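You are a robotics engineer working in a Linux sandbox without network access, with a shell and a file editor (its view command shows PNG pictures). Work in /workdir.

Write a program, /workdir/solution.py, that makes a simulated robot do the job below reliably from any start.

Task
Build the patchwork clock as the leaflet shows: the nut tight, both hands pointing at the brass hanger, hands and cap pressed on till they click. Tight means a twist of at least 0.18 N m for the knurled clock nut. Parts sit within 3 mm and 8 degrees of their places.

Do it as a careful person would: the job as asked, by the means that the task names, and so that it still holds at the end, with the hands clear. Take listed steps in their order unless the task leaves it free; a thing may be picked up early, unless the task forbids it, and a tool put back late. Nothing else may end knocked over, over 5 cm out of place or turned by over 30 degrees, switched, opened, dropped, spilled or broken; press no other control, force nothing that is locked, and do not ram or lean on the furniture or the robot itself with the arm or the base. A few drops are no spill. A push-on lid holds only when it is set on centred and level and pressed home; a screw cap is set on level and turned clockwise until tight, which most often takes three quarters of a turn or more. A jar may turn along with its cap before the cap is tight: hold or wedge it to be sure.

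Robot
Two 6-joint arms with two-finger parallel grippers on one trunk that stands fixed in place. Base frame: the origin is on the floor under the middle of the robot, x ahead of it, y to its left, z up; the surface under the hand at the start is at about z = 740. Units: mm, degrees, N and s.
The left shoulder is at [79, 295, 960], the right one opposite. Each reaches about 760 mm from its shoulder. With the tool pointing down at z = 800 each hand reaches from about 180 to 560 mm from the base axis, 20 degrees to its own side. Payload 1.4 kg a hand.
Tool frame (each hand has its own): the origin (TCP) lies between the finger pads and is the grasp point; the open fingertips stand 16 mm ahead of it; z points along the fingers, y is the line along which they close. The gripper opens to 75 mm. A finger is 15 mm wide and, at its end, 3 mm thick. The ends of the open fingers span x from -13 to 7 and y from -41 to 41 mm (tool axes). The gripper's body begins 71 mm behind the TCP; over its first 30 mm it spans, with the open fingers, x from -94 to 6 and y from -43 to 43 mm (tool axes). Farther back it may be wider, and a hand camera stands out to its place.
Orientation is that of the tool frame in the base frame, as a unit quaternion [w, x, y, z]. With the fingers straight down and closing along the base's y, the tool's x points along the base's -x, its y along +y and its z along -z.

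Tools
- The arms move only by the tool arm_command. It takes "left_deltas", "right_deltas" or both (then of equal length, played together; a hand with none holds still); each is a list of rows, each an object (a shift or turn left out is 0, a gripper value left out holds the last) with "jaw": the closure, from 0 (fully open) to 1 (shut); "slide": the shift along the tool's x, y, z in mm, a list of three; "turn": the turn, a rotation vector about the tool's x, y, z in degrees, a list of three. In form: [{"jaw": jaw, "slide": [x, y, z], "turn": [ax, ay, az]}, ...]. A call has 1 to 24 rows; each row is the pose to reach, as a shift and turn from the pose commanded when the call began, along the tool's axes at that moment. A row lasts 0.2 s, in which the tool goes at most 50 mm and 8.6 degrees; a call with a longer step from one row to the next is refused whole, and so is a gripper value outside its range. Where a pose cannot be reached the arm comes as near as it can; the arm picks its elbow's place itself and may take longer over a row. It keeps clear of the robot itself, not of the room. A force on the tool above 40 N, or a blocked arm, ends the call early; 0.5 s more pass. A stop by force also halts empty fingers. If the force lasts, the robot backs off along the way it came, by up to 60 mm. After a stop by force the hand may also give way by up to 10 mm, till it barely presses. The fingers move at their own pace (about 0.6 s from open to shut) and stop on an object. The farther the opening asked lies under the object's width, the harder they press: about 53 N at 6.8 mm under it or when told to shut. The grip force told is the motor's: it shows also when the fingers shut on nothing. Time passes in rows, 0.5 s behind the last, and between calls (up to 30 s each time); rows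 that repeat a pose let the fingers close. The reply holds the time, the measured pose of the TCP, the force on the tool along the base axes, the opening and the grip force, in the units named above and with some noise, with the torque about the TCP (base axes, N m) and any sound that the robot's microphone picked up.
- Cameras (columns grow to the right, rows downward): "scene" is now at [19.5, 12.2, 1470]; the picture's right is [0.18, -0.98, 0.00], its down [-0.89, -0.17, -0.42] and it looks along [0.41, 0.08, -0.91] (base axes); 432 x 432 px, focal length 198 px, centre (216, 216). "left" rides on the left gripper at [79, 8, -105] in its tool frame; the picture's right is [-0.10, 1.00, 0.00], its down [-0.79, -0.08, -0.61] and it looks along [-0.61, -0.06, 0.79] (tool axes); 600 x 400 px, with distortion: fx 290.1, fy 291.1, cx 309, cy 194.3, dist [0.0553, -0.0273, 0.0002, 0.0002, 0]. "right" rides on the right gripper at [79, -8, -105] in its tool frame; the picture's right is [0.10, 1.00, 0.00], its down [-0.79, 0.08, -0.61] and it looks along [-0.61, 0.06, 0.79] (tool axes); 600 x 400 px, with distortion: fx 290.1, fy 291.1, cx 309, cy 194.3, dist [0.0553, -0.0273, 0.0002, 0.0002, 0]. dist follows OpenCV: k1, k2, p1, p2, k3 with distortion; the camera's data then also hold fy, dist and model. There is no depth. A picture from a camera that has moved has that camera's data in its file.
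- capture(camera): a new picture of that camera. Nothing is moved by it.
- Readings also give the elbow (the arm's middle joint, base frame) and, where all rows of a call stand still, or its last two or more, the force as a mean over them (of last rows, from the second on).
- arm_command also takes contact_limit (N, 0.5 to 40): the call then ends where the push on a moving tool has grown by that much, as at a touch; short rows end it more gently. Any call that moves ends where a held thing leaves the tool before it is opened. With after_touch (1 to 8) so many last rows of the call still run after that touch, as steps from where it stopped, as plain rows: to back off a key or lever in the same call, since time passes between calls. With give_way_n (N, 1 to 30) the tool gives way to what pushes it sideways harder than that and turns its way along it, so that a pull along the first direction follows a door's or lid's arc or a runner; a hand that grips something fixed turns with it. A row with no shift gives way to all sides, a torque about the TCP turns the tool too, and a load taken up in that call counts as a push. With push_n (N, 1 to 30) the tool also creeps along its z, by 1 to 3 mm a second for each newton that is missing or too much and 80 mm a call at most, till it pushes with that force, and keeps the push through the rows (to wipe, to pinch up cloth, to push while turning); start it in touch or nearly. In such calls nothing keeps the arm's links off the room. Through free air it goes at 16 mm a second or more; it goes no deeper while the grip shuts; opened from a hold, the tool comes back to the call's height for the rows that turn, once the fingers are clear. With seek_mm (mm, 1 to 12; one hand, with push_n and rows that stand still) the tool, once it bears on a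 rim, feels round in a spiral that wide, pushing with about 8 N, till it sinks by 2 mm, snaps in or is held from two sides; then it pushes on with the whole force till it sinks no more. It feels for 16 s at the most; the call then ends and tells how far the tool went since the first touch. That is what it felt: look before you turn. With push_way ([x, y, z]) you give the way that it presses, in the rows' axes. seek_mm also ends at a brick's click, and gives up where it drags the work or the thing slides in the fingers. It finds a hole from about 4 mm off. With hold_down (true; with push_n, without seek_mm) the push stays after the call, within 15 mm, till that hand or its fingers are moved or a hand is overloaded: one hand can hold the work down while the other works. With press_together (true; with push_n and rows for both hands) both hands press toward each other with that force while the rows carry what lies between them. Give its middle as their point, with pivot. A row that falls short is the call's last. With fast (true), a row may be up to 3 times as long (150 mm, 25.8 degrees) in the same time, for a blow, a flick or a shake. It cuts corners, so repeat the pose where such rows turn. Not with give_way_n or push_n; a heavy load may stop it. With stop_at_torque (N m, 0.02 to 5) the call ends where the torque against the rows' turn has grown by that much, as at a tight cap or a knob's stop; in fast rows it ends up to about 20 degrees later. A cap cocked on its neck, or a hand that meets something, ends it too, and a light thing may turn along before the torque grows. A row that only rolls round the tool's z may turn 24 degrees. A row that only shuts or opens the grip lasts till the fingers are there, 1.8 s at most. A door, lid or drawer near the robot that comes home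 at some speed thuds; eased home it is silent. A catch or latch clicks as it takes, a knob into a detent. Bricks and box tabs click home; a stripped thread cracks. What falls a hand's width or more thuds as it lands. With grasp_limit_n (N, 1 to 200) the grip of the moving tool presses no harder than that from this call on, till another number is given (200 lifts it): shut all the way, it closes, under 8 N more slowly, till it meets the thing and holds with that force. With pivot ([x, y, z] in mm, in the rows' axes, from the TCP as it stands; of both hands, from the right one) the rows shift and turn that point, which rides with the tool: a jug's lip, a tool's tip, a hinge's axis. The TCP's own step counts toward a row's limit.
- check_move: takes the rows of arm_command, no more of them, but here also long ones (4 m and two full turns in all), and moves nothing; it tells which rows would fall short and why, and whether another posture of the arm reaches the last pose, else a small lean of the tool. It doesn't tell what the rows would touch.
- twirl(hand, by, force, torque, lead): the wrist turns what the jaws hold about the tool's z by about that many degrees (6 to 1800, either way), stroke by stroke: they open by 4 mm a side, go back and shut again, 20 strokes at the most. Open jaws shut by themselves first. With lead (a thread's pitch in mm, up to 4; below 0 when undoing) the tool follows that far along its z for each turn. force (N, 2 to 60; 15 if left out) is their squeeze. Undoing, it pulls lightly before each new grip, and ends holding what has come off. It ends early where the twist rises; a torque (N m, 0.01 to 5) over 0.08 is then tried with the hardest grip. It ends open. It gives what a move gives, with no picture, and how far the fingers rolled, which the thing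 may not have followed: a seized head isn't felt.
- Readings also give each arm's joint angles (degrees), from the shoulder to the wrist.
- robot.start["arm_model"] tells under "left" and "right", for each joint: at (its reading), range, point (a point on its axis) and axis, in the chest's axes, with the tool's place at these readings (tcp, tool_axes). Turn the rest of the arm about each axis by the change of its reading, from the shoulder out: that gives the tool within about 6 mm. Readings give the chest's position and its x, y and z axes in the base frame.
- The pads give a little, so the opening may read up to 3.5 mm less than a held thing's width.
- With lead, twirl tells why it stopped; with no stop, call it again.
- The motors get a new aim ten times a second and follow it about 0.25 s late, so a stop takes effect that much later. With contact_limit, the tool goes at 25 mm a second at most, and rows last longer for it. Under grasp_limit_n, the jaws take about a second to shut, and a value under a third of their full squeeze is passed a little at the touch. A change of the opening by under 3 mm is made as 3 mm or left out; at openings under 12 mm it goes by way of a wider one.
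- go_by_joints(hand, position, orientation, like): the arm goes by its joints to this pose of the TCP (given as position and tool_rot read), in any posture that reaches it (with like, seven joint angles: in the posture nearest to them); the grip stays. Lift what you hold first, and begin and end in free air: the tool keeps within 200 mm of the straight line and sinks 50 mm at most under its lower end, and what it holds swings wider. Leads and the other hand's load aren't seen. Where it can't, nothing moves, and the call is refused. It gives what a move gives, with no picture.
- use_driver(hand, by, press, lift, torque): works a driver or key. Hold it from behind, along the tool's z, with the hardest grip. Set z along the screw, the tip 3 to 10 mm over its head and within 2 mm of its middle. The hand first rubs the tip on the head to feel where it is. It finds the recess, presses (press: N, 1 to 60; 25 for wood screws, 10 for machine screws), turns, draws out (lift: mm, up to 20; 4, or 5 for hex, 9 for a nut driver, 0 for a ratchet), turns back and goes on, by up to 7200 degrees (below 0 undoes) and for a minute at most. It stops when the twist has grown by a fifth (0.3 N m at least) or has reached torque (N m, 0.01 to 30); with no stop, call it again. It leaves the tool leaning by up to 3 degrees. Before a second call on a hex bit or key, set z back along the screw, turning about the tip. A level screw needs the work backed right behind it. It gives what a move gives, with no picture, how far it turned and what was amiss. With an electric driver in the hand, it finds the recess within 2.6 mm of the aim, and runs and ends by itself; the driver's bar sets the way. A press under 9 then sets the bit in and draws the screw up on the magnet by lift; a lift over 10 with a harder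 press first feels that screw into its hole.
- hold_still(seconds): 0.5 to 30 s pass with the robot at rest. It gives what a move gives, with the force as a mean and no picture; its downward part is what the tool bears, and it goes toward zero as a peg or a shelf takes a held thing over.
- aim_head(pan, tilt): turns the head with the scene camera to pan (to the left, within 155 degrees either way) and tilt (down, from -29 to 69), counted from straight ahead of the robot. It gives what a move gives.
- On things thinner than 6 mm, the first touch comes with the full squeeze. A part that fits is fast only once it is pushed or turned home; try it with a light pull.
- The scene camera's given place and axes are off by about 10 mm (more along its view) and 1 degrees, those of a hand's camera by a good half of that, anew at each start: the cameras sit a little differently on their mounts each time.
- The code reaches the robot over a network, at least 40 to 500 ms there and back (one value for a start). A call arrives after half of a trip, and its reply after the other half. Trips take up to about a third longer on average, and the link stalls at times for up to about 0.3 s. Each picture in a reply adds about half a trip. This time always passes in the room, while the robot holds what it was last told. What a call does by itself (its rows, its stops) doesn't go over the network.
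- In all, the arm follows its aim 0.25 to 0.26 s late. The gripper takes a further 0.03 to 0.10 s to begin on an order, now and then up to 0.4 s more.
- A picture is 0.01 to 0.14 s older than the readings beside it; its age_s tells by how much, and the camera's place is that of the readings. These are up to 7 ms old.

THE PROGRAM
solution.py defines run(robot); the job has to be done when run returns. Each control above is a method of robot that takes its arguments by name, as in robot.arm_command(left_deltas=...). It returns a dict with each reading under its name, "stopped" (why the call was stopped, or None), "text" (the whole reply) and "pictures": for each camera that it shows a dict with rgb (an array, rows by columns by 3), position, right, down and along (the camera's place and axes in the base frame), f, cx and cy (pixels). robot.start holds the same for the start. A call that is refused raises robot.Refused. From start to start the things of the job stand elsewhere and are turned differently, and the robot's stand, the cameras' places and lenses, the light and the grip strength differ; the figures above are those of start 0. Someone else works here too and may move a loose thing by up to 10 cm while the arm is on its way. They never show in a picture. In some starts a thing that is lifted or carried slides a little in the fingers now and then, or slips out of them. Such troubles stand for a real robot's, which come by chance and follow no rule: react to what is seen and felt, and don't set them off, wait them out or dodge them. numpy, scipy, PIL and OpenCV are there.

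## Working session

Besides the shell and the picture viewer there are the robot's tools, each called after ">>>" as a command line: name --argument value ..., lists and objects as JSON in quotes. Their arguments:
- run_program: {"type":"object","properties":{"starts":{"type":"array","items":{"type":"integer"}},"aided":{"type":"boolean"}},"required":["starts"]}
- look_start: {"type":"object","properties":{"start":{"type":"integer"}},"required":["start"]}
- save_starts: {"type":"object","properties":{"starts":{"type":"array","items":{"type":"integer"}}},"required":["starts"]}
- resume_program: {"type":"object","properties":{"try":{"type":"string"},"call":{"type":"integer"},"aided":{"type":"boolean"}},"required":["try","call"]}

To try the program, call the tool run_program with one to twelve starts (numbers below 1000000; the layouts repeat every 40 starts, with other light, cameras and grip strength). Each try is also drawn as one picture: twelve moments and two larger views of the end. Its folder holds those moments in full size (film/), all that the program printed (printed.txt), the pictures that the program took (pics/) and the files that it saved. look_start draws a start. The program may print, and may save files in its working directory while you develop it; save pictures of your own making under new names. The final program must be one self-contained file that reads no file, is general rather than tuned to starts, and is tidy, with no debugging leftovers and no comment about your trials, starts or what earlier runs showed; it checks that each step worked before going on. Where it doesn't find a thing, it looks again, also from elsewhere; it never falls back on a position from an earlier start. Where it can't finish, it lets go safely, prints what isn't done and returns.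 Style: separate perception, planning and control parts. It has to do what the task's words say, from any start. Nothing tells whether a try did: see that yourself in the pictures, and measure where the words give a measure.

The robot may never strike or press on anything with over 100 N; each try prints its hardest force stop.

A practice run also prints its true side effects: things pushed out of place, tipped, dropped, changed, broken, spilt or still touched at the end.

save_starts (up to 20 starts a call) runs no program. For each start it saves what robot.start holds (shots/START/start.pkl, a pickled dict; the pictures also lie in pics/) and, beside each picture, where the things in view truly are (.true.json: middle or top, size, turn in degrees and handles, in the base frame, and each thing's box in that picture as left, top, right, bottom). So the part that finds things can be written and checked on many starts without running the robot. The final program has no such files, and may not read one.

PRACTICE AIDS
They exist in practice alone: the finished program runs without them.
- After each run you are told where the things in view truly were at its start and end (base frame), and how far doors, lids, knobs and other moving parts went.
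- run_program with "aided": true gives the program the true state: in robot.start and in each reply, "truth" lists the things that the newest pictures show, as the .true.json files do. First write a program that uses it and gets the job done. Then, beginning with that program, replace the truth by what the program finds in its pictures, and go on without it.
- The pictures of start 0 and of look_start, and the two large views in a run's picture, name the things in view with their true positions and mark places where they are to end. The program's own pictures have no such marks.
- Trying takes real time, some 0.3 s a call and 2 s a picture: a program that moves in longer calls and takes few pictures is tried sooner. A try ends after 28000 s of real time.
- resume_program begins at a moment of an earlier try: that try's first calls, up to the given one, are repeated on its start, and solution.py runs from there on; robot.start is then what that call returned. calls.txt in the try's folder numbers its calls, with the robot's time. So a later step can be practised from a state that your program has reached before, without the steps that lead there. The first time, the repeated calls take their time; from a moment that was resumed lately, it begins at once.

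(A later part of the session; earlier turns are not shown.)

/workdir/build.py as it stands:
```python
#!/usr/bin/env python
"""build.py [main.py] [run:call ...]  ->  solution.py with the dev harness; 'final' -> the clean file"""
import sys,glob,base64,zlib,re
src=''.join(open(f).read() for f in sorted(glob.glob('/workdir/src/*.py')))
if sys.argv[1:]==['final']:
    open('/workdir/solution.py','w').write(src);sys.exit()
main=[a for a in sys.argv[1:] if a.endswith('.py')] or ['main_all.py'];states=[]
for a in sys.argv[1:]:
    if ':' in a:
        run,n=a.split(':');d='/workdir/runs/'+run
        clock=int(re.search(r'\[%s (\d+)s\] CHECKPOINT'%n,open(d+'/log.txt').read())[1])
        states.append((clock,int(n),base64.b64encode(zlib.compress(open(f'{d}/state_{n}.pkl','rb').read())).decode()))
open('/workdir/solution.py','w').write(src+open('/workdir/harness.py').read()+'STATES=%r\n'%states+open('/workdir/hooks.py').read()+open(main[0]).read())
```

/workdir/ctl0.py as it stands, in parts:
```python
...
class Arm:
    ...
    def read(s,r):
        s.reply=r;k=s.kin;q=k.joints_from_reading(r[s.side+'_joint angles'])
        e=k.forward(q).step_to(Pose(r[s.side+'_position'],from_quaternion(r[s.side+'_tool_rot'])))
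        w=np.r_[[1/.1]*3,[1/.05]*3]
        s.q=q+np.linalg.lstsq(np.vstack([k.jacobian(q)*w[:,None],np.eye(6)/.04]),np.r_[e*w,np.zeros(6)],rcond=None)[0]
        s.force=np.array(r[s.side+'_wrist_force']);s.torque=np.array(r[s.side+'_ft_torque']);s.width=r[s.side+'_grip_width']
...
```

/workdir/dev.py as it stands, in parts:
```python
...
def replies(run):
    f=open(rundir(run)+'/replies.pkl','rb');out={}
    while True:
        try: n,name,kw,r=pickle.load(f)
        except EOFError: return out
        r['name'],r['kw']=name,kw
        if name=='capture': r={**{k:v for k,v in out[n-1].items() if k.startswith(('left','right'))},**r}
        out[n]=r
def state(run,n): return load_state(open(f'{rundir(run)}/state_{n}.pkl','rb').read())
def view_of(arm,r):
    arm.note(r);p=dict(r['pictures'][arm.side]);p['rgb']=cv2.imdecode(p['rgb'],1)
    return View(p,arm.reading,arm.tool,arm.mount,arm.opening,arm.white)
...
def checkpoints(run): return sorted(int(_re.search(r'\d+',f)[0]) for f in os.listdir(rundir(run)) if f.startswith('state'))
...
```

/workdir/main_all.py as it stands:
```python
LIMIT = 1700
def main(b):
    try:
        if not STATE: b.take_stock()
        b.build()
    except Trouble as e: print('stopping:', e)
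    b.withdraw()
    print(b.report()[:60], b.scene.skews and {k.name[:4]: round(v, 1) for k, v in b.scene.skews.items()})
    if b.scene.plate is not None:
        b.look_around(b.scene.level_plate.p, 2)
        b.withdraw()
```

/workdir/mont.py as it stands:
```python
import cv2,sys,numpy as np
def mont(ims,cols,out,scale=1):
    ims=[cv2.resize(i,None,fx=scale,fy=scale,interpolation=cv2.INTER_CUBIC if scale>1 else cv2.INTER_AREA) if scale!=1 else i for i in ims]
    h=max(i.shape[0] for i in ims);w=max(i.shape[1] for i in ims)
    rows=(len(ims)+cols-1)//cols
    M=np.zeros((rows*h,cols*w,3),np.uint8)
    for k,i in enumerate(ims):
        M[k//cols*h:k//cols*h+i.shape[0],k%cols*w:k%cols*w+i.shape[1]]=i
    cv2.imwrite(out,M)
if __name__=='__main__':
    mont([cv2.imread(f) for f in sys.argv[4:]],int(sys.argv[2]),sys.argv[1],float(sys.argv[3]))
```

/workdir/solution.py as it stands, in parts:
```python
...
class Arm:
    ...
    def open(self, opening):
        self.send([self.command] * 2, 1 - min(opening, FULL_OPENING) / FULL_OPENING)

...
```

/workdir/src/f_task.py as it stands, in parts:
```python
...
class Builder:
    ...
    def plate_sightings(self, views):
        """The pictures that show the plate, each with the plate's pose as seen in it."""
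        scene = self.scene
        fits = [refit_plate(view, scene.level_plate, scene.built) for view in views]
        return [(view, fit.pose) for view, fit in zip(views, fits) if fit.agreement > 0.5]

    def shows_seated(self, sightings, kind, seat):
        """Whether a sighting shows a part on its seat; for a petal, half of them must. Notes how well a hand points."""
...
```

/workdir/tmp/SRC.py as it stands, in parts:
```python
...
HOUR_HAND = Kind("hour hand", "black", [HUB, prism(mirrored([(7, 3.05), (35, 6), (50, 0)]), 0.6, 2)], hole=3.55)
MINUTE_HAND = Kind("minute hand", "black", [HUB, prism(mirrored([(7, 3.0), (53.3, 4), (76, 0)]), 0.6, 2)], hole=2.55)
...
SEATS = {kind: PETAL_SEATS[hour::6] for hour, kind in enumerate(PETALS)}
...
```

```bash
cd /workdir && W=200 ./lg 037_start12 "PLAN|TROUBLE|TEXT|FEEL|FELT|LOWERED|STROKE|TWIST|PRESS|SEATED|plate .*TRUE|  hold" 1376 1467 | head -120
```

```text
[1376 3097s] PLAN (minute hand, left, lean, 5, exact, True, cramp 0, from, [348.94, -23.5 , 740. ], to, [434.47, 168.2 , 801.5 ], seat, q, [-50., 52., -8., 42., -2., 10.], [-20., 37., 2., 46., 0., -6.
[1395 3140s] plate [ 0.04 1.21 -1.8 0.06 0.07 0.16] [-1.17 0.14 67.42] rv[-0.08 0.13 -0.15] TRUE [-12.4 -0.8 29.5] 2 tilt 0
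[1395 3140s] hold [ 0.14 -0.37 0.2 ] rv[-1.1 -1.59 -1.13] ag 1.00 w 15.6
[1397 3143s] plate [ 0.03 -1.89 1.56 -0.01 -0.18 -0.28] [ 0.6 0.38 58.64] rv[-0.12 0.09 0.07] TRUE [-12.4 -0.8 29.5] 2 tilt 0
[1397 3143s] hold [ 0.15 -0.51 0.15] rv[-0.52 -0.31 -1.24] ag 1.00 w 15.6
[1399 3146s] plate [-0.81 -0.03 -1.27 -0.03 0.08 -0.05] [-0.06 0.82 53.78] rv[-0.09 0.03 0.23] TRUE [-12.4 -0.8 29.5] 2 tilt 0
[1399 3146s] hold [ 0.38 -0.37 0.13] rv[-0.4 0.14 -1.77] ag 1.00 w 15.6
[1402 3154s] LOWERED [ 0.65 -0.7 44.12] rv[-0.27 -0.77 0.56] TRUE [-13.2 30.4 20. ] -67 tilt 0
[1402 3154s] FEEL minute hand mouth z 45.5 depth 3.0
[1404 3157s] plate [-0.26 -0.16 -1.41 -0.03 0.18 0.05] [ 0.46 -0.3 44.67] rv[-0.21 -0.86 0.58] TRUE [-13.2 30.4 20. ] -67 tilt 0
[1404 3157s] STROKE from [-0.12 -0.01 -0. ] to [1.01 1.49] handy [0.44 0.9 ]
[1407 3163s] plate [ 0.55 1.08 0. -0.01 -0.07 0.18] [ 0.01 -0.06 45.53] rv[-0.18 -0.78 0.66] TRUE [-13.2 30.4 20. ] -67 tilt 0
[1407 3163s] STROKE from [ 0.01 -0.06 0.03] to [0.79 1.62] handy [0.44 0.9 ]
[1410 3169s] plate [-0.09 0.08 -0.16 -0.02 -0.03 -0.03] [ 0.3 0.88 45.5 ] rv[-0.13 -0.69 0.79] TRUE [-13.2 30.4 20. ] -67 tilt 0
[1410 3169s] STROKE from [ 0.3 0.88 -0. ] to [-0.67 -1.67] handy [0.43 0.9 ]
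[1413 3175s] plate [-0.57 -1.8 0.05 -0.05 0.08 -0.18] [ 0.03 0.45 45.54] rv[-0.07 -0.77 0.66] TRUE [-13.2 30.4 20. ] -67 tilt 0
[1413 3175s] STROKE from [0.03 0.45 0.04] to [-0.67 -1.67] handy [0.44 0.9 ]
[1416 3181s] plate [ 0.2 0.37 0.08 -0.06 -0.01 0.06] [-0.1 -0.15 45.51] rv[ 0.07 -0.8 0.52] TRUE [-13.2 30.4 20. ] -67 tilt 0
[1416 3181s] STROKE from [-0.1 -0.15 0.01] to [1.73 0.5 ] handy [0.44 0.9 ]
[1419 3187s] plate [ 0.48 1.35 -0.12 0.17 -0.06 0.11] [ 0.01 -0.11 45.58] rv[ 0.08 -0.78 0.54] TRUE [-13.2 30.4 20. ] -67 tilt 0
[1419 3187s] STROKE from [ 0.01 -0.11 0.08] to [-0.9 -1.56] handy [0.44 0.9 ]
[1422 3193s] plate [-0.62 -1.72 0.07 -0.09 0.1 -0.21] [-1.05 -0.48 45.48] rv[ 0.15 -0.65 0.41] TRUE [-13.2 30.4 20. ] -67 tilt 0
[1422 3193s] STROKE from [-1.05 -0.48 -0.02] to [1.78 0.25] handy [0.44 0.9 ]
[1425 3199s] plate [0.68 1.87 0.08 0.08 0.01 0.26] [-0.37 -0.21 45.52] rv[ 0.12 -0.77 0.49] TRUE [-13.2 30.4 20. ] -67 tilt 0
[1425 3199s] STROKE from [-0.37 -0.21 0.02] to [1.78 0.25] handy [0.44 0.9 ]
[1428 3205s] plate [ 0.18 0.45 -0.21 -0.02 -0.04 0.08] [-0.02 -0.06 45.6 ] rv[ 0.14 -0.73 0.52] TRUE [-13.2 30.4 20. ] -67 tilt 0
[1428 3205s] STROKE from [-0.02 -0.06 0.1 ] to [1.73 0.5 ] handy [0.44 0.9 ]
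[1431 3211s] plate [-0.2 -0.93 0.14 0.05 -0.02 -0.14] [ 0.14 0.33 45.54] rv[ 0.09 -0.72 0.61] TRUE [-13.2 30.4 20. ] -67 tilt 0
[1431 3211s] STROKE from [0.14 0.33 0.04] to [ 0.56 -1.71] handy [0.44 0.9 ]
[1434 3218s] plate [-0.39 -1.31 -0.03 -0.15 0.07 -0.16] [-0.04 -0.06 45.57] rv[ 0.17 -0.73 0.5 ] TRUE [-13.2 30.4 20. ] -67 tilt 0
[1434 3218s] FELT False [-0.04 -0.06 0.07] TRUE [-13.2 30.4 20. ] -67 tilt 0
[1438 3224s] plate [0.69 1.46 0.94 0.01 0.04 0.18] [-1.78 -0.78 65.46] rv[-0.01 -0.04 0.05] TRUE [-12.4 -0.8 29.5] 2 tilt 0
[1438 3224s] hold [ 0.64 -0.93 -0.63] rv[-0.86 -1.12 -0.7 ] ag 0.97 w 15.6
[1440 3227s] plate [ 0.83 1.02 1.73 0.14 -0.28 0.22] [-0.55 -1.57 58.26] rv[-0.22 0.06 -0.1 ] TRUE [-12.4 -0.8 29.5] 2 tilt 0
[1440 3227s] hold [ 0.67 -0.95 -0.67] rv[-0.57 -0.41 -0.96] ag 0.96 w 15.6
[1442 3230s] plate [-0.71 0.32 -1.32 0.07 0.27 -0.1 ] [-0.93 -0.56 54.03] rv[-0.23 -0.04 0.23] TRUE [-12.4 -0.8 29.5] 2 tilt 0
[1442 3230s] hold [ 0.74 -0.88 -0.69] rv[-0.42 0.04 -1.25] ag 0.96 w 15.6
[1444 3236s] LOWERED [ 0.45 -1.23 49.89] rv[-0.54 -0.92 0.51] TRUE [-12.4 -0.8 29.5] 2 tilt 0
[1444 3236s] FEEL minute hand mouth z 50.5 depth 3.0
[1446 3239s] plate [-0.22 -0.98 -1.51 -0.04 0.03 0. ] [ 0.24 -0.93 50.65] rv[-0.57 -0.81 0.54] TRUE [-12.4 -0.8 29.5] 2 tilt 0
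[1446 3239s] STROKE from [ 0.34 -0.98 0. ] to [0.31 1.77] handy [0.44 0.9 ]
[1449 3245s] plate [-0.09 -0.08 0.01 -0.05 0.03 -0.12] [ 0.42 -0.35 50.52] rv[-0.61 -0.62 0.73] TRUE [-12.4 -0.8 29.5] 2 tilt 0
[1449 3245s] STROKE from [ 0.42 -0.35 0.02] to [0.06 1.8 ] handy [0.44 0.9 ]
[1451 3251s] FELT True [-1.49 2.56 -4.97] TRUE [-13.2 30.4 20. ] -67 tilt 0
[1452 3253s] LOWERED [-2.03 0.78 46.13] rv[-0.04 0.34 1. ] TRUE [-13.2 30.4 20. ] -67 tilt 0
[1452 3253s] FEEL minute hand mouth z 45.5 depth 3.0
[1454 3257s] plate [-0.7 -1.28 0.29 -0.03 -0.09 -0.2 ] [-1.35 1.96 45.26] rv[0.04 0.51 1.15] TRUE [-13.2 30.4 20. ] -67 tilt 0
[1454 3257s] STROKE from [-1.51 2.04 -0. ] to [ 1.01 -1.49] handy [0.43 0.9 ]
[1457 3262s] plate [-0.12 0.04 -0.1 0.02 0.07 0.06] [-1.43 1.79 45.51] rv[0.35 0.26 0.94] TRUE [-13.2 30.4 20. ] -67 tilt 0
[1457 3262s] STROKE from [-1.43 1.79 0.01] to [ 1.01 -1.49] handy [0.44 0.9 ]
[1459 3269s] TEXT arm_command None heard: snap
[1459 3269s] FELT True [-0.8 1.11 -7.42] TRUE [-13.1 31.4 20. ] -67 tilt 0
[1460 3271s] LOWERED [-0.58 1.11 38.09] rv[0.81 0.39 0.74] TRUE [-13.1 31.4 20. ] -67 tilt 0
[1461 3271s] plate [ 0.39 0.09 0.52 -0.06 -0.02 -0.06] [-0.96 1.02 37.57] rv[0.87 0.4 0.81] TRUE [-13.1 31.4 20. ] -67 tilt 0
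[1462 3274s] PRESS -3.0 F [ 2.72 -0.43 5. ] at [-0.93 1.2 38.05] lead -10 w 15.6
[1467 3281s] SEATED minute hand True 1 5.998038009308971
[1467 3281s] PLAN (cap, left, lean, 5, exact, True, cramp 0, from, [ 375.24, -112.22, 740. ], to, [433.62, 168.12, 809.5 ], seat, q, [-51., 68., -40., 64., 4., -96.], [-21., 37., 2., 48., -1., 3.] 0.4
```

```bash
cd /workdir && grep -n capture runs/037_start12/calls.txt | tail -8; python - <<'EOF'
from dev import *
R=replies('037_start12');b=state('037_start12',max(checkpoints('037_start12')))
caps=[n for n in R if n>1460 and R[n]['name']=='capture']
for n in caps:
    side=list(R[n]['pictures'])[0];arm=[a for a in b.arms if a.side==side][0]
    v=view_of(arm,R[n]);s=b.plate_sightings([v])
    out=[]
    for k in (HOUR_HAND,MINUTE_HAND):
        b.scene.skews.pop(k,None)
        try: out.append((b.shows_seated(s,k,SEATS[k][0]),b.scene.skews.get(k)))
        except Exception as e: out.append(e)
    print(n,side,len(s),out)
EOF
ls runs/037_start12/film
```

```text
1503:1503 3354.9 s capture
1506:1506 3360.8 s capture
1509:1509 3366.9 s capture
1512:1512 3373.0 s capture
1514:1514 3376.0 s capture
1523:1523 3391.7 s capture
1527:1527 3403.8 s capture
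1529:1529 3408.9 s capture
1461 left 1 [(False, None), (False, None)]
1467 left 1 [(False, None), (False, None)]
1469 left 1 [(False, None), (False, None)]
1471 left 1 [(False, None), (False, None)]
1477 left 1 [(False, None), (False, None)]
1484 left 1 [(False, None), (False, None)]
1489 left 1 [(False, None), (True, 3.6817273554515566)]
1491 left 1 [(False, None), (True, 1.2939670024159113)]
1493 left 1 [(False, None), (True, 2.3776648739677455)]
1497 left 1 [(False, None), (True, 1.2072749506327796)]
1500 left 1 [(False, None), (True, 0.9485144225445197)]
1503 left 1 [(False, None), (True, 1.1248762047338516)]
1506 left 1 [(False, None), (True, 1.5631358432187596)]
1509 left 1 [(False, None), (True, 1.4005252735465774)]
1512 left 1 [(False, None), (True, 1.4543982592900875)]
1514 left 1 [(False, None), (True, 1.3720784290937331)]
1523 left 1 [(False, None), (True, 2.8563639663089475)]
1527 left 1 [(False, None), (True, 1.9089284802380462)]
1529 left 1 [(False, None), (True, -1.1381523549146095)]
00_0s.png
01_64s.png
02_168s.png
03_300s.png
04_472s.png
05_902s.png
06_1112s.png
07_1519s.png
08_1869s.png
09_2309s.png
10_3146s.png
11_3414s.png
```

```bash
cd /workdir && rm -rf src_038 && cp -r src src_038 && ./build.py main_all.py && python -c "import ast;ast.parse(open('solution.py').read())" && wc -l solution.py && du -sh runs
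```

```text
2734 solution.py
8.9G	runs
```

>>> run_program --starts '[0,2,5,6,13,14,15,16,17,18,19,4]' --aided true

```text
start 0: the program ran to its end; ended at 2256 s after 1078 calls; force stops 0; side effects: none; picture: runs/038_start0/film.png
truly, at the start (base frame, mm): clock back plate middle [495.0, 125.0, 777.0], turned -90.0 degrees; red fabric petal middle [473.0, -235.0, 746.0], turned 21.0 degrees; yellow fabric petal middle [568.0, 270.0, 746.0], turned -33.0 degrees; green fabric petal middle [341.0, -296.0, 746.0], turned -148.0 degrees; blue fabric petal middle [540.0, 477.0, 746.0], turned -69.0 degrees; purple fabric petal middle [323.0, 296.0, 746.0], turned 106.0 degrees; pink fabric petal middle [436.0, -70.0, 746.0], turned 123.0 degrees; red fabric petal middle [322.0, 221.0, 746.0], turned -127.0 degrees; yellow fabric petal middle [652.0, -73.0, 746.0], turned 39.0 degrees; green fabric petal middle [412.0, 595.0, 746.0], turned -116.0 degrees; blue fabric petal middle [540.0, -56.0, 746.0], turned 114.0 degrees; purple fabric petal middle [323.0, 113.0, 746.0], turned 41.0 degrees; pink fabric petal middle [376.0, 450.0, 746.0], turned 78.0 degrees; centre medallion middle [412.0, 297.0, 744.0], turned 159.0 degrees; knurled clock nut middle [438.0, 379.0, 744.0], turned -96.0 degrees; short hour hand middle [352.0, -95.0, 743.0], turned 95.0 degrees
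truly, at the end (base frame, mm): clock back plate middle [433.0, 155.0, 777.0], turned -86.0 degrees; red fabric petal middle [471.0, 158.0, 770.0], turned -86.0 degrees; yellow fabric petal middle [369.0, 178.0, 770.0], turned 63.0 degrees; green fabric petal middle [447.0, 110.0, 770.0], turned -146.0 degrees; blue fabric petal middle [414.0, 208.0, 770.0], turned 4.0 degrees; purple fabric petal middle [395.0, 107.0, 770.0], turned 153.0 degrees; pink fabric petal middle [373.0, 124.0, 770.0], turned 124.0 degrees; red fabric petal middle [364.0, 151.0, 770.0], turned 95.0 degrees; yellow fabric petal middle [465.0, 131.0, 770.0], turned -116.0 degrees; green fabric petal middle [388.0, 199.0, 770.0], turned 33.0 degrees; blue fabric petal middle [421.0, 101.0, 770.0], turned -177.0 degrees; purple fabric petal middle [441.0, 203.0, 770.0], turned -27.0 degrees; pink fabric petal middle [462.0, 184.0, 770.0], turned -57.0 degrees; centre medallion middle [417.0, 155.0, 780.0], turned 135.0 degrees; knurled clock nut middle [418.0, 154.0, 788.0], turned 170.0 degrees; short hour hand middle [438.0, 156.0, 797.0], turned -86.0 degrees
the plate is not where it was; trying again
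the yellow petal has moved; trying again
the clock is built {'minu': 0.2}
calls 1078 clock 2255.8 cpu 71

start 2: the program ran to its end; ended at 2792 s after 1307 calls; force stops 0; side effects: none; picture: runs/038_start2/film.png
truly, at the start (base frame, mm): clock back plate middle [312.0, 87.0, 777.0], turned 87.0 degrees; red fabric petal middle [339.0, -404.0, 746.0], turned -119.0 degrees; yellow fabric petal middle [492.0, 118.0, 746.0], turned -108.0 degrees; green fabric petal middle [250.0, -95.0, 746.0], turned -158.0 degrees; blue fabric petal middle [551.0, 269.0, 746.0], turned 28.0 degrees; purple fabric petal middle [393.0, 250.0, 746.0], turned -106.0 degrees; pink fabric petal middle [551.0, -158.0, 746.0], turned 33.0 degrees; red fabric petal middle [293.0, 226.0, 746.0], turned 88.0 degrees; yellow fabric petal middle [509.0, -332.0, 746.0], turned -61.0 degrees; green fabric petal middle [401.0, 411.0, 746.0], turned -40.0 degrees; blue fabric petal middle [353.0, -122.0, 746.0], turned -100.0 degrees; purple fabric petal middle [596.0, -244.0, 746.0], turned 150.0 degrees; pink fabric petal middle [299.0, 303.0, 746.0], turned -158.0 degrees; centre medallion middle [601.0, 361.0, 744.0], turned -148.0 degrees; knurled clock nut middle [472.0, 22.0, 744.0], turned -178.0 degrees; short hour hand middle [196.0, -247.0, 743.0], turned 2.0 degrees
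truly, at the end (base frame, mm): clock back plate middle [299.0, 46.0, 777.0], turned 89.0 degrees; red fabric petal middle [260.0, 47.0, 770.0], turned 89.0 degrees; yellow fabric petal middle [359.0, 19.0, 770.0], turned -121.0 degrees; green fabric petal middle [288.0, 93.0, 770.0], turned 28.0 degrees; blue fabric petal middle [313.0, -7.0, 770.0], turned 179.0 degrees; purple fabric petal middle [341.0, 92.0, 770.0], turned -32.0 degrees; pink fabric petal middle [360.0, 71.0, 770.0], turned -61.0 degrees; red fabric petal middle [367.0, 45.0, 770.0], turned -91.0 degrees; yellow fabric petal middle [268.0, 74.0, 770.0], turned 59.0 degrees; green fabric petal middle [339.0, 0.0, 770.0], turned -151.0 degrees; blue fabric petal middle [315.0, 99.0, 770.0], turned -2.0 degrees; purple fabric petal middle [286.0, 0.0, 770.0], turned 149.0 degrees; pink fabric petal middle [267.0, 20.0, 770.0], turned 120.0 degrees; centre medallion middle [314.0, 47.0, 780.0], turned 166.0 degrees; knurled clock nut middle [314.0, 46.0, 788.0], turned -177.0 degrees; short hour hand middle [293.0, 46.0, 797.0], turned 90.0 degrees
the blue petal does not go onto its rib; trying again
the clock is built {'hour': 0.8, 'minu': -1.6}
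calls 1307 clock 2792.1 cpu 82

start 5: the program ran to its end; ended at 2546 s after 1094 calls; force stops 0; side effects: none; picture: runs/038_start5/film.png
truly, at the start (base frame, mm): clock back plate middle [411.0, 65.0, 777.0], turned -80.0 degrees; red fabric petal middle [440.0, -212.0, 746.0], turned -161.0 degrees; yellow fabric petal middle [589.0, 75.0, 746.0], turned -54.0 degrees; green fabric petal middle [389.0, -134.0, 746.0], turned 91.0 degrees; blue fabric petal middle [531.0, 217.0, 746.0], turned -88.0 degrees; purple fabric petal middle [473.0, 408.0, 746.0], turned 164.0 degrees; pink fabric petal middle [551.0, -100.0, 746.0], turned -16.0 degrees; red fabric petal middle [329.0, 304.0, 746.0], turned -97.0 degrees; yellow fabric petal middle [576.0, -340.0, 746.0], turned -109.0 degrees; green fabric petal middle [640.0, 218.0, 746.0], turned 142.0 degrees; blue fabric petal middle [633.0, -100.0, 746.0], turned -104.0 degrees; purple fabric petal middle [319.0, -411.0, 746.0], turned -150.0 degrees; pink fabric petal middle [646.0, 427.0, 746.0], turned 6.0 degrees; centre medallion middle [576.0, 312.0, 744.0], turned 132.0 degrees; knurled clock nut middle [618.0, 146.0, 744.0], turned -31.0 degrees; short hour hand middle [467.0, -292.0, 743.0], turned -68.0 degrees
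truly, at the end (base frame, mm): clock back plate middle [397.0, 69.0, 777.0], turned -81.0 degrees; red fabric petal middle [435.0, 75.0, 770.0], turned -81.0 degrees; yellow fabric petal middle [332.0, 86.0, 770.0], turned 69.0 degrees; green fabric petal middle [348.0, 109.0, 770.0], turned 38.0 degrees; blue fabric petal middle [374.0, 120.0, 770.0], turned 9.0 degrees; purple fabric petal middle [401.0, 117.0, 770.0], turned -21.0 degrees; pink fabric petal middle [341.0, 33.0, 770.0], turned 130.0 degrees; red fabric petal middle [329.0, 58.0, 770.0], turned 100.0 degrees; yellow fabric petal middle [432.0, 48.0, 770.0], turned -112.0 degrees; green fabric petal middle [416.0, 25.0, 770.0], turned -143.0 degrees; blue fabric petal middle [391.0, 14.0, 770.0], turned -171.0 degrees; purple fabric petal middle [363.0, 17.0, 770.0], turned 159.0 degrees; pink fabric petal middle [424.0, 101.0, 770.0], turned -51.0 degrees; centre medallion middle [383.0, 67.0, 780.0], turned 100.0 degrees; knurled clock nut middle [382.0, 67.0, 788.0], turned -108.0 degrees; short hour hand middle [403.0, 67.0, 797.0], turned -88.0 degrees
the clock is built {'hour': -7.9, 'minu': 5.9}
calls 1094 clock 2545.5 cpu 67

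start 6: the program ran to its end; ended at 2443 s after 1007 calls; force stops 0; side effects: none; picture: runs/038_start6/film.png
truly, at the start (base frame, mm): clock back plate middle [495.0, 75.0, 777.0], turned -90.0 degrees; red fabric petal middle [616.0, -193.0, 746.0], turned 92.0 degrees; yellow fabric petal middle [444.0, 287.0, 746.0], turned -1.0 degrees; green fabric petal middle [314.0, 49.0, 746.0], turned -43.0 degrees; blue fabric petal middle [625.0, 315.0, 746.0], turned 48.0 degrees; purple fabric petal middle [330.0, 449.0, 746.0], turned -160.0 degrees; pink fabric petal middle [510.0, -100.0, 746.0], turned -36.0 degrees; red fabric petal middle [580.0, 410.0, 746.0], turned 172.0 degrees; green fabric petal middle [377.0, 276.0, 746.0], turned 102.0 degrees; blue fabric petal middle [426.0, -132.0, 746.0], turned -72.0 degrees; purple fabric petal middle [330.0, -116.0, 746.0], turned -15.0 degrees; pink fabric petal middle [600.0, -87.0, 746.0], turned 173.0 degrees; centre medallion middle [314.0, 356.0, 744.0], turned -17.0 degrees; knurled clock nut middle [418.0, 466.0, 744.0], turned -149.0 degrees; short hour hand middle [328.0, -328.0, 743.0], turned 74.0 degrees; long minute hand middle [447.0, -294.0, 743.0], turned -128.0 degrees
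truly, at the end (base frame, mm): clock back plate middle [418.0, 115.0, 777.0], turned -95.0 degrees; red fabric petal middle [456.0, 112.0, 770.0], turned -93.0 degrees; yellow fabric petal middle [360.0, 147.0, 770.0], turned 55.0 degrees; green fabric petal middle [380.0, 165.0, 770.0], turned 25.0 degrees; blue fabric petal middle [408.0, 170.0, 770.0], turned -5.0 degrees; purple fabric petal middle [373.0, 73.0, 770.0], turned 146.0 degrees; pink fabric petal middle [355.0, 94.0, 770.0], turned 115.0 degrees; red fabric petal middle [350.0, 121.0, 770.0], turned 85.0 degrees; yellow fabric petal middle [447.0, 86.0, 770.0], turned -125.0 degrees; green fabric petal middle [426.0, 68.0, 770.0], turned -155.0 degrees; blue fabric petal middle [399.0, 64.0, 770.0], turned 176.0 degrees; purple fabric petal middle [434.0, 161.0, 770.0], turned -35.0 degrees; pink fabric petal middle [452.0, 139.0, 770.0], turned -65.0 degrees; centre medallion middle [403.0, 117.0, 780.0], turned -67.0 degrees; knurled clock nut middle [403.0, 117.0, 788.0], turned 120.0 degrees; short hour hand middle [424.0, 115.0, 797.0], turned -94.0 degrees
the red petal has moved; trying again
the clock is built {'hour': -1.6, 'minu': 0.8}
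calls 1007 clock 2442.9 cpu 61

start 13: the program ran to its end; ended at 2273 s after 1113 calls; force stops 0; side effects: none; picture: runs/038_start13/film.png
truly, at the start (base frame, mm): clock back plate middle [418.0, 155.0, 777.0], turned -93.0 degrees; red fabric petal middle [217.0, -179.0, 746.0], turned 6.0 degrees; yellow fabric petal middle [244.0, 535.0, 746.0], turned 130.0 degrees; green fabric petal middle [386.0, -3.0, 746.0], turned 46.0 degrees; blue fabric petal middle [253.0, 257.0, 746.0], turned 53.0 degrees; purple fabric petal middle [369.0, 502.0, 746.0], turned 102.0 degrees; pink fabric petal middle [623.0, -98.0, 746.0], turned 101.0 degrees; red fabric petal middle [396.0, 583.0, 746.0], turned 80.0 degrees; yellow fabric petal middle [316.0, -130.0, 746.0], turned -90.0 degrees; green fabric petal middle [296.0, 345.0, 746.0], turned 163.0 degrees; blue fabric petal middle [283.0, 0.0, 746.0], turned 164.0 degrees; purple fabric petal middle [309.0, -284.0, 746.0], turned 36.0 degrees; pink fabric petal middle [480.0, 306.0, 746.0], turned 99.0 degrees; centre medallion middle [475.0, 429.0, 744.0], turned -103.0 degrees; knurled clock nut middle [376.0, 339.0, 744.0], turned -47.0 degrees; short hour hand middle [398.0, -177.0, 743.0], turned 103.0 degrees
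truly, at the end (base frame, mm): clock back plate middle [409.0, 162.0, 777.0], turned -95.0 degrees; red fabric petal middle [340.0, 169.0, 770.0], turned 85.0 degrees; yellow fabric petal middle [350.0, 195.0, 770.0], turned 54.0 degrees; green fabric petal middle [371.0, 213.0, 770.0], turned 24.0 degrees; blue fabric petal middle [399.0, 217.0, 770.0], turned -6.0 degrees; purple fabric petal middle [424.0, 207.0, 770.0], turned -37.0 degrees; pink fabric petal middle [442.0, 186.0, 770.0], turned -65.0 degrees; red fabric petal middle [446.0, 159.0, 770.0], turned -94.0 degrees; yellow fabric petal middle [437.0, 133.0, 770.0], turned -125.0 degrees; green fabric petal middle [416.0, 116.0, 770.0], turned -155.0 degrees; blue fabric petal middle [389.0, 111.0, 770.0], turned 174.0 degrees; purple fabric petal middle [362.0, 120.0, 770.0], turned 143.0 degrees; pink fabric petal middle [345.0, 142.0, 770.0], turned 114.0 degrees; centre medallion middle [394.0, 164.0, 780.0], turned 145.0 degrees; knurled clock nut middle [394.0, 164.0, 788.0], turned -134.0 degrees; short hour hand middle [414.0, 162.0, 797.0], turned -94.0 degrees
the right arm stopped: stopped in row 9 (right hand): the held thing left the tool; the commanded pose is now the measured one; trying again
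the fingers missed the blue petal; trying again
the clock is built {'hour': 0.6, 'minu': 0.0}
calls 1113 clock 2272.6 cpu 73

start 14: the program ran to its end; ended at 789 s after 391 calls; force stops 16, the hardest at 56 N; side effects: none; picture: runs/038_start14/film.png
truly, at the start (base frame, mm): clock back plate middle [433.0, 141.0, 777.0], turned 178.0 degrees; red fabric petal middle [623.0, -16.0, 746.0], turned -117.0 degrees; yellow fabric petal middle [441.0, 464.0, 746.0], turned 87.0 degrees; green fabric petal middle [437.0, -383.0, 746.0], turned 52.0 degrees; blue fabric petal middle [568.0, 175.0, 746.0], turned -6.0 degrees; purple fabric petal middle [599.0, 509.0, 746.0], turned -160.0 degrees; pink fabric petal middle [522.0, -37.0, 746.0], turned -172.0 degrees; red fabric petal middle [342.0, 381.0, 746.0], turned -19.0 degrees; yellow fabric petal middle [640.0, 116.0, 746.0], turned 18.0 degrees; green fabric petal middle [487.0, 335.0, 746.0], turned -42.0 degrees; blue fabric petal middle [592.0, -97.0, 746.0], turned -99.0 degrees; purple fabric petal middle [522.0, -334.0, 746.0], turned 25.0 degrees; pink fabric petal middle [587.0, 349.0, 746.0], turned -172.0 degrees; centre medallion middle [402.0, 557.0, 744.0], turned 123.0 degrees; knurled clock nut middle [299.0, 233.0, 744.0], turned -10.0 degrees; short hour hand middle [353.0, -172.0, 743.0], turned 176.0 degrees
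truly, at the end (base frame, mm): clock back plate middle [431.0, 141.0, 777.0], turned 179.0 degrees; red fabric petal middle [430.0, 103.0, 770.0], turned 177.0 degrees; yellow fabric petal middle [458.0, 202.0, 770.0], turned -33.0 degrees; green fabric petal middle [435.0, -384.0, 746.0], turned 49.0 degrees; blue fabric petal middle [568.0, 175.0, 746.0], turned -6.0 degrees; purple fabric petal middle [599.0, 509.0, 746.0], turned -160.0 degrees; pink fabric petal middle [522.0, -37.0, 746.0], turned -172.0 degrees; red fabric petal middle [432.0, 210.0, 770.0], turned -1.0 degrees; yellow fabric petal middle [403.0, 110.0, 770.0], turned 148.0 degrees; green fabric petal middle [478.0, 182.0, 770.0], turned -61.0 degrees; blue fabric petal middle [592.0, -97.0, 746.0], turned -99.0 degrees; purple fabric petal middle [522.0, -334.0, 746.0], turned 25.0 degrees; pink fabric petal middle [587.0, 349.0, 746.0], turned -172.0 degrees; centre medallion middle [402.0, 557.0, 744.0], turned 123.0 degrees; knurled clock nut middle [299.0, 233.0, 744.0], turned -10.0 degrees; short hour hand middle [353.0, -172.0, 743.0], turned 176.0 degrees
 one; trying again
the right arm stopped: stopped in row 8 (right hand): the force on the tool passed its limit at 54 N (the readings are from after the stop); the commanded pose is now the measured one; trying again
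the right arm stopped: stopped in row 9 (right hand): the force on the tool passed its limit at 54 N (the readings are from after the stop); the commanded pose is now the measured one; trying again
the right arm stopped: stopped in row 9 (right hand): the force on the tool passed its limit at 53 N (the readings are from after the stop); the commanded pose is now the measured one; trying again
the right arm stopped: stopped in row 8 (right hand): the force on the tool passed its limit at 56 N (the readings are from after the stop); the commanded pose is now the measured one; trying again
the right arm stopped: stopped in row 8 (right hand): the force on the tool passed its limit at 56 N (the readings are from after the stop); the commanded pose is now the measured one; trying again
the right arm stopped: stopped in row 9 (right hand): the force on the tool passed its limit at 53 N (the readings are from after the stop); the commanded pose is now the measured one; trying again
the right arm stopped: stopped in row 8 (right hand): the force on the tool passed its limit at 55 N (the readings are from after the stop); the commanded pose is now the measured one; trying again
the right arm stopped: stopped in row 8 (right hand): the force on the tool passed its limit at 54 N (the readings are from after the stop); the commanded pose is now the measured one; trying again
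stopping: there is no headway with the green petal
the right arm stopped: stopped in row 9 (right hand): the force on the tool passed its limit at 50 N (the readings are from after the stop); the commanded pose is now the measured one
the right arm stopped: stopped in row 8 (right hand): the force on the tool passed its limit at 54 N (the readings are from after the stop); the commanded pose is now the measured one
the right arm stopped: stopped in row 9 (right hand): the force on the tool passed its limit at 49 N (the readings are from after the stop); the commanded pose is now the measured one
not done: fitting the green petal, fitting the blue petal, f {}
_path>.Stopped: the right arm stopped: stopped in row 9 (right hand): the force on the tool passed its limit at 51 N (the readings are from after the stop); the commanded pose is now the measured one

calls 391 clock 789.1 cpu 37

start 15: the program ran to its end; ended at 3689 s after 1701 calls; force stops 0; side effects: none; picture: runs/038_start15/film.png
truly, at the start (base frame, mm): clock back plate middle [545.0, 125.0, 777.0], turned -90.0 degrees; red fabric petal middle [536.0, -337.0, 746.0], turned 44.0 degrees; green fabric petal middle [444.0, -274.0, 746.0], turned 56.0 degrees; blue fabric petal middle [564.0, 330.0, 746.0], turned 125.0 degrees; purple fabric petal middle [355.0, 98.0, 746.0], turned 15.0 degrees; pink fabric petal middle [524.0, -72.0, 746.0], turned -107.0 degrees; red fabric petal middle [510.0, 504.0, 746.0], turned -142.0 degrees; yellow fabric petal middle [695.0, -25.0, 746.0], turned 113.0 degrees; green fabric petal middle [451.0, 291.0, 746.0], turned -123.0 degrees; blue fabric petal middle [591.0, -147.0, 746.0], turned -59.0 degrees; purple fabric petal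 middle [367.0, -8.0, 746.0], turned -102.0 degrees; pink fabric petal middle [692.0, 317.0, 746.0], turned 155.0 degrees; centre medallion middle [351.0, 392.0, 744.0], turned 86.0 degrees; knurled clock nut middle [372.0, 201.0, 744.0], turned -2.0 degrees; short hour hand middle [388.0, -98.0, 743.0], turned 160.0 degrees; long minute hand middle [513.0, -220.0, 743.0], turned 7.0 degrees
truly, at the end (base frame, mm): clock back plate middle [390.0, 82.0, 777.0], turned -71.0 degrees; red fabric petal middle [326.0, 59.0, 770.0], turned 109.0 degrees; yellow fabric petal middle [324.0, 86.0, 770.0], turned 80.0 degrees; green fabric petal middle [336.0, 112.0, 770.0], turned 50.0 degrees; blue fabric petal middle [394.0, 26.0, 770.0], turned -161.0 degrees; purple fabric petal middle [386.0, 129.0, 770.0], turned -10.0 degrees; pink fabric petal middle [341.0, 37.0, 770.0], turned 139.0 degrees; yellow fabric petal middle [429.0, 67.0, 770.0], turned -102.0 degrees; green fabric petal middle [417.0, 42.0, 770.0], turned -131.0 degrees; blue fabric petal middle [358.0, 127.0, 770.0], turned 20.0 degrees; purple fabric petal middle [366.0, 25.0, 770.0], turned 169.0 degrees; pink fabric petal middle [411.0, 117.0, 770.0], turned -39.0 degrees; centre medallion middle [377.0, 77.0, 780.0], turned 31.0 degrees; knurled clock nut middle [376.0, 77.0, 788.0], turned -109.0 degrees
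the yellow petal does not go onto its rib; trying again
something is in the way of the right hand; trying again
the blue petal does not go onto its rib; trying again
the minute hand is no longer there; trying again
the cap is out of reach; trying again
the cap is no longer there; trying again
the cap is no longer there; trying again
the cap is no longer there; trying again
the cap is no longer there; trying again
the cap is no longer there; trying again
the cap is no longer there; trying again
the cap is no longer there; trying again
the cap is out of reach; trying again
stopping: there is no headway with the cap
^^^^^^^^^^^^^^^^^^^^^^^
  File "solution.py", line 2596, in call
    if s.n > s.limit: raise RuntimeError('call limit')
                      ^^^^^^^^^^^^^^^^^^^^^^^^^^^^^^^^
RuntimeError: call limit

calls 1701 clock 3688.9 cpu 206

start 16: the program ran to its end; ended at 2128 s after 1078 calls; force stops 0; side effects: none; picture: runs/038_start16/film.png
truly, at the start (base frame, mm): clock back plate middle [372.0, 135.0, 777.0], turned -87.0 degrees; red fabric petal middle [373.0, -66.0, 746.0], turned -50.0 degrees; yellow fabric petal middle [422.0, 375.0, 746.0], turned 78.0 degrees; green fabric petal middle [277.0, -155.0, 746.0], turned -170.0 degrees; blue fabric petal middle [338.0, 505.0, 746.0], turned 119.0 degrees; purple fabric petal middle [318.0, 341.0, 746.0], turned 114.0 degrees; pink fabric petal middle [464.0, -143.0, 746.0], turned -57.0 degrees; red fabric petal middle [203.0, 180.0, 746.0], turned 110.0 degrees; yellow fabric petal middle [475.0, -299.0, 746.0], turned 95.0 degrees; green fabric petal middle [569.0, 152.0, 746.0], turned 92.0 degrees; blue fabric petal middle [357.0, -179.0, 746.0], turned -71.0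 degrees; purple fabric petal middle [207.0, -26.0, 746.0], turned 138.0 degrees; pink fabric petal middle [461.0, 461.0, 746.0], turned -138.0 degrees; centre medallion middle [593.0, 509.0, 744.0], turned 64.0 degrees; knurled clock nut middle [482.0, 268.0, 744.0], turned 107.0 degrees; short hour hand middle [258.0, -297.0, 743.0], turned -11.0 degrees
truly, at the end (base frame, mm): clock back plate middle [363.0, 144.0, 777.0], turned -86.0 degrees; red fabric petal middle [401.0, 147.0, 770.0], turned -87.0 degrees; yellow fabric petal middle [300.0, 166.0, 770.0], turned 64.0 degrees; green fabric petal middle [318.0, 187.0, 770.0], turned 34.0 degrees; blue fabric petal middle [344.0, 196.0, 770.0], turned 4.0 degrees; purple fabric petal middle [325.0, 95.0, 770.0], turned 154.0 degrees; pink fabric petal middle [392.0, 173.0, 770.0], turned -56.0 degrees; red fabric petal middle [295.0, 139.0, 770.0], turned 95.0 degrees; yellow fabric petal middle [396.0, 120.0, 770.0], turned -116.0 degrees; green fabric petal middle [378.0, 99.0, 770.0], turned -147.0 degrees; blue fabric petal middle [352.0, 90.0, 770.0], turned -176.0 degrees; purple fabric petal middle [371.0, 191.0, 770.0], turned -26.0 degrees; pink fabric petal middle [304.0, 113.0, 770.0], turned 125.0 degrees; centre medallion middle [348.0, 143.0, 780.0], turned -11.0 degrees; knurled clock nut middle [348.0, 143.0, 788.0], turned 125.0 degrees; short hour hand middle [368.0, 145.0, 797.0], turned -84.0 degrees
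the clock is built {'hour': 1.0, 'minu': -0.0}
calls 1078 clock 2128.0 cpu 63

start 17: the program ran to its end; ended at 2831 s after 1383 calls; force stops 0; side effects: none; picture: runs/038_start17/film.png
truly, at the start (base frame, mm): clock back plate middle [555.0, 135.0, 777.0], turned -176.0 degrees; red fabric petal middle [594.0, -44.0, 746.0], turned 179.0 degrees; yellow fabric petal middle [345.0, 19.0, 746.0], turned -135.0 degrees; green fabric petal middle [432.0, -90.0, 746.0], turned -99.0 degrees; blue fabric petal middle [532.0, 330.0, 746.0], turned 38.0 degrees; purple fabric petal middle [370.0, 324.0, 746.0], turned 70.0 degrees; pink fabric petal middle [370.0, 91.0, 746.0], turned -93.0 degrees; red fabric petal middle [572.0, 443.0, 746.0], turned -13.0 degrees; yellow fabric petal middle [554.0, -159.0, 746.0], turned 86.0 degrees; green fabric petal middle [398.0, 237.0, 746.0], turned -10.0 degrees; blue fabric petal middle [570.0, -310.0, 746.0], turned -84.0 degrees; purple fabric petal middle [439.0, -257.0, 746.0], turned 65.0 degrees; pink fabric petal middle [349.0, 503.0, 746.0], turned 169.0 degrees; centre medallion middle [428.0, 448.0, 744.0], turned -163.0 degrees; knurled clock nut middle [685.0, 306.0, 744.0], turned -154.0 degrees; short hour hand middle [343.0, -143.0, 743.0], turned 10.0 degrees
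truly, at the end (base frame, mm): clock back plate middle [496.0, 138.0, 777.0], turned -177.0 degrees; red fabric petal middle [497.0, 101.0, 770.0], turned -176.0 degrees; yellow fabric petal middle [518.0, 201.0, 770.0], turned -26.0 degrees; green fabric petal middle [432.0, -90.0, 746.0], turned -99.0 degrees; blue fabric petal middle [532.0, 330.0, 746.0], turned 38.0 degrees; purple fabric petal middle [370.0, 324.0, 746.0], turned 70.0 degrees; pink fabric petal middle [370.0, 91.0, 746.0], turned -93.0 degrees; red fabric petal middle [491.0, 207.0, 770.0], turned 1.0 degrees; yellow fabric petal middle [292.0, 36.0, 746.0], turned 130.0 degrees; green fabric petal middle [398.0, 237.0, 746.0], turned -10.0 degrees; blue fabric petal middle [570.0, -310.0, 746.0], turned -84.0 degrees; purple fabric petal middle [439.0, -257.0, 746.0], turned 65.0 degrees; pink fabric petal middle [349.0, 503.0, 746.0], turned 169.0 degrees; centre medallion middle [428.0, 448.0, 744.0], turned -163.0 degrees; short hour hand middle [343.0, -143.0, 743.0], turned 10.0 degrees; long minute hand middle [330.0, -348.0, 743.0], turned 175.0 degrees
the yellow petal is no longer there; trying again
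the yellow petal is no longer there; trying again
the yellow petal is no longer there; trying again
the yellow petal is no longer there; trying again
the yellow petal is no longer there; trying again
the yellow petal is nowhere to be seen; trying again
the yellow petal is no longer there; trying again
the yellow petal is no longer there; trying again
the yellow petal is nowhere to be seen; trying again
the yellow petal is nowhere to be seen; trying again
the yellow petal is no longer there; trying again
the yellow petal is no longer there; trying again
the yellow petal is nowhere to be seen; trying again
the yellow petal is nowhere to be seen; trying again
the yellow petal is nowhere to be seen; trying again
the yellow petal is nowhere to be seen; trying again
stopping: there is no headway with the yellow petal
not done: fitting the yellow petal, fitting the green petal, {}
calls 1383 clock 2831.4 cpu 113

start 18: the program ran to its end; ended at 2003 s after 929 calls; force stops 0; side effects: none; picture: runs/038_start18/film.png
truly, at the start (base frame, mm): clock back plate middle [397.0, -39.0, 777.0], turned -90.0 degrees; red fabric petal middle [407.0, -354.0, 746.0], turned 99.0 degrees; yellow fabric petal middle [557.0, -84.0, 746.0], turned -157.0 degrees; green fabric petal middle [620.0, -226.0, 746.0], turned -104.0 degrees; blue fabric petal middle [221.0, 122.0, 746.0], turned 2.0 degrees; purple fabric petal middle [304.0, 222.0, 746.0], turned 103.0 degrees; pink fabric petal middle [654.0, -311.0, 746.0], turned -46.0 degrees; red fabric petal middle [377.0, 276.0, 746.0], turned -9.0 degrees; yellow fabric petal middle [397.0, -202.0, 746.0], turned 88.0 degrees; green fabric petal middle [348.0, 103.0, 746.0], turned -74.0 degrees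; blue fabric petal middle [201.0, -75.0, 746.0], turned 48.0 degrees; purple fabric petal middle [245.0, 6.0, 746.0], turned -178.0 degrees; pink fabric petal middle [583.0, 169.0, 746.0], turned 6.0 degrees; centre medallion middle [520.0, 298.0, 744.0], turned 76.0 degrees; knurled clock nut middle [376.0, 172.0, 744.0], turned -2.0 degrees; short hour hand middle [307.0, -443.0, 743.0], turned -17.0 degrees
truly, at the end (base frame, mm): clock back plate middle [411.0, -132.0, 777.0], turned -91.0 degrees; red fabric petal middle [449.0, -133.0, 770.0], turned -91.0 degrees; yellow fabric petal middle [441.0, -160.0, 770.0], turned -121.0 degrees; green fabric petal middle [620.0, -226.0, 746.0], turned -104.0 degrees; blue fabric petal middle [221.0, 122.0, 746.0], turned 2.0 degrees; purple fabric petal middle [304.0, 222.0, 746.0], turned 103.0 degrees; pink fabric petal middle [654.0, -311.0, 746.0], turned -46.0 degrees; red fabric petal middle [343.0, -131.0, 770.0], turned 89.0 degrees; yellow fabric petal middle [397.0, -202.0, 746.0], turned 88.0 degrees; green fabric petal middle [348.0, 103.0, 746.0], turned -74.0 degrees; blue fabric petal middle [201.0, -75.0, 746.0], turned 48.0 degrees; purple fabric petal middle [245.0, 6.0, 746.0], turned -178.0 degrees; pink fabric petal middle [583.0, 169.0, 746.0], turned 6.0 degrees; centre medallion middle [520.0, 298.0, 744.0], turned 76.0 degrees; short hour hand middle [307.0, -443.0, 743.0], turned -17.0 degrees; clock shaft cap middle [574.0, -357.0, 745.0], turned 103.0 degrees
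the yellow petal is no longer there; trying again
the yellow petal is no longer there; trying again
the yellow petal is no longer there; trying again
the yellow petal is no longer there; trying again
the yellow petal is no longer there; trying again
the yellow petal is no longer there; trying again
the yellow petal is no longer there; trying again
the yellow petal is no longer there; trying again
the yellow petal is no longer there; trying again
the yellow petal is no longer there; trying again
the yellow petal is no longer there; trying again
the yellow petal is no longer there; trying again
the yellow petal is no longer there; trying again
the yellow petal is no longer there; trying again
the yellow petal is no longer there; trying again
the yellow petal is no longer there; trying again
the yellow petal is no longer there; trying again
stopping: there is no headway with the yellow petal
not done: fitting the yellow petal, fitting the green petal, {}
calls 929 clock 2002.7 cpu 74

start 19: the program ran to its end; ended at 3328 s after 1554 calls; force stops 0; side effects: none; picture: runs/038_start19/film.png
truly, at the start (base frame, mm): clock back plate middle [514.0, 153.0, 777.0], turned -86.0 degrees; red fabric petal middle [555.0, -241.0, 746.0], turned -4.0 degrees; yellow fabric petal middle [464.0, 484.0, 746.0], turned 64.0 degrees; green fabric petal middle [657.0, -242.0, 746.0], turned 145.0 degrees; purple fabric petal middle [366.0, 336.0, 746.0], turned -88.0 degrees; pink fabric petal middle [651.0, -26.0, 746.0], turned 166.0 degrees; red fabric petal middle [337.0, 469.0, 746.0], turned -6.0 degrees; yellow fabric petal middle [604.0, -157.0, 746.0], turned -106.0 degrees; green fabric petal middle [332.0, 250.0, 746.0], turned 54.0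 degrees; blue fabric petal middle [564.0, -32.0, 746.0], turned 61.0 degrees; purple fabric petal middle [424.0, -55.0, 746.0], turned 167.0 degrees; pink fabric petal middle [575.0, 559.0, 746.0], turned -179.0 degrees; centre medallion middle [512.0, 341.0, 744.0], turned 45.0 degrees; knurled clock nut middle [400.0, 410.0, 744.0], turned -146.0 degrees; short hour hand middle [440.0, -217.0, 743.0], turned -156.0 degrees; long minute hand middle [549.0, -307.0, 743.0], turned -82.0 degrees
truly, at the end (base frame, mm): clock back plate middle [440.0, 174.0, 777.0], turned -53.0 degrees; red fabric petal middle [385.0, 134.0, 770.0], turned 126.0 degrees; yellow fabric petal middle [481.0, 171.0, 770.0], turned -83.0 degrees; green fabric petal middle [477.0, 144.0, 770.0], turned -113.0 degrees; blue fabric petal middle [396.0, 207.0, 770.0], turned 37.0 degrees; purple fabric petal middle [422.0, 217.0, 770.0], turned 7.0 degrees; pink fabric petal middle [449.0, 213.0, 770.0], turned -24.0 degrees; red fabric petal middle [470.0, 196.0, 770.0], turned -53.0 degrees; yellow fabric petal middle [375.0, 159.0, 770.0], turned 96.0 degrees; green fabric petal middle [379.0, 186.0, 770.0], turned 67.0 degrees; blue fabric petal middle [459.0, 122.0, 770.0], turned -143.0 degrees; purple fabric petal middle [434.0, 112.0, 770.0], turned -174.0 degrees; pink fabric petal middle [407.0, 116.0, 770.0], turned 156.0 degrees; centre medallion middle [428.0, 165.0, 780.0], turned -53.0 degrees; knurled clock nut middle [428.0, 165.0, 788.0], turned 125.0 degrees; short hour hand middle [444.0, 177.0, 797.0], turned -54.0 degrees
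the yellow petal does not go onto its rib; trying again
the green petal does not go onto its rib; trying again
the cap does not go down the shaft; trying again
the clock is built {'hour': -0.7, 'minu': -1.1}
calls 1554 clock 3327.7 cpu 106

start 4: the program ran to its end; ended at 2465 s after 1146 calls; force stops 0; side effects: none; picture: runs/038_start4/film.png
truly, at the start (base frame, mm): clock back plate middle [396.0, 107.0, 777.0], turned -90.0 degrees; red fabric petal middle [371.0, -37.0, 746.0], turned -151.0 degrees; yellow fabric petal middle [364.0, 436.0, 746.0], turned 110.0 degrees; green fabric petal middle [420.0, -150.0, 746.0], turned 80.0 degrees; blue fabric petal middle [506.0, 465.0, 746.0], turned -28.0 degrees; purple fabric petal middle [525.0, 333.0, 746.0], turned -178.0 degrees; pink fabric petal middle [513.0, -44.0, 746.0], turned -47.0 degrees; red fabric petal middle [214.0, 115.0, 746.0], turned -22.0 degrees; yellow fabric petal middle [551.0, 52.0, 746.0], turned 13.0 degrees; green fabric petal middle [294.0, 353.0, 746.0], turned 99.0 degrees; blue fabric petal middle [561.0, -276.0, 746.0], turned -52.0 degrees; purple fabric petal middle [228.0, -96.0, 746.0], turned -137.0 degrees; pink fabric petal middle [562.0, 160.0, 746.0], turned 2.0 degrees; centre medallion middle [359.0, 536.0, 744.0], turned 122.0 degrees; knurled clock nut middle [364.0, 327.0, 744.0], turned 52.0 degrees; short hour hand middle [353.0, -329.0, 743.0], turned 157.0 degrees
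truly, at the end (base frame, mm): clock back plate middle [427.0, 123.0, 777.0], turned -90.0 degrees; red fabric petal middle [359.0, 123.0, 770.0], turned 90.0 degrees; yellow fabric petal middle [459.0, 97.0, 770.0], turned -120.0 degrees; green fabric petal middle [439.0, 77.0, 770.0], turned -152.0 degrees; blue fabric petal middle [413.0, 70.0, 770.0], turned 178.0 degrees; purple fabric petal middle [386.0, 77.0, 770.0], turned 149.0 degrees; pink fabric petal middle [367.0, 96.0, 770.0], turned 120.0 degrees; red fabric petal middle [466.0, 123.0, 770.0], turned -89.0 degrees; yellow fabric petal middle [366.0, 150.0, 770.0], turned 60.0 degrees; green fabric petal middle [385.0, 169.0, 770.0], turned 29.0 degrees; blue fabric petal middle [412.0, 177.0, 770.0], turned 1.0 degrees; purple fabric petal middle [439.0, 170.0, 770.0], turned -28.0 degrees; pink fabric petal middle [459.0, 150.0, 770.0], turned -59.0 degrees; centre medallion middle [413.0, 123.0, 780.0], turned 10.0 degrees; knurled clock nut middle [412.0, 123.0, 788.0], turned -20.0 degrees; short hour hand middle [433.0, 124.0, 797.0], turned -89.0 degrees
the plate is not where it was; trying again
the medallion is no longer there; trying again
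the medallion is no longer there; trying again
the clock is built {'hour': 0.7, 'minu': 0.2}
calls 1146 clock 2464.4 cpu 75
```

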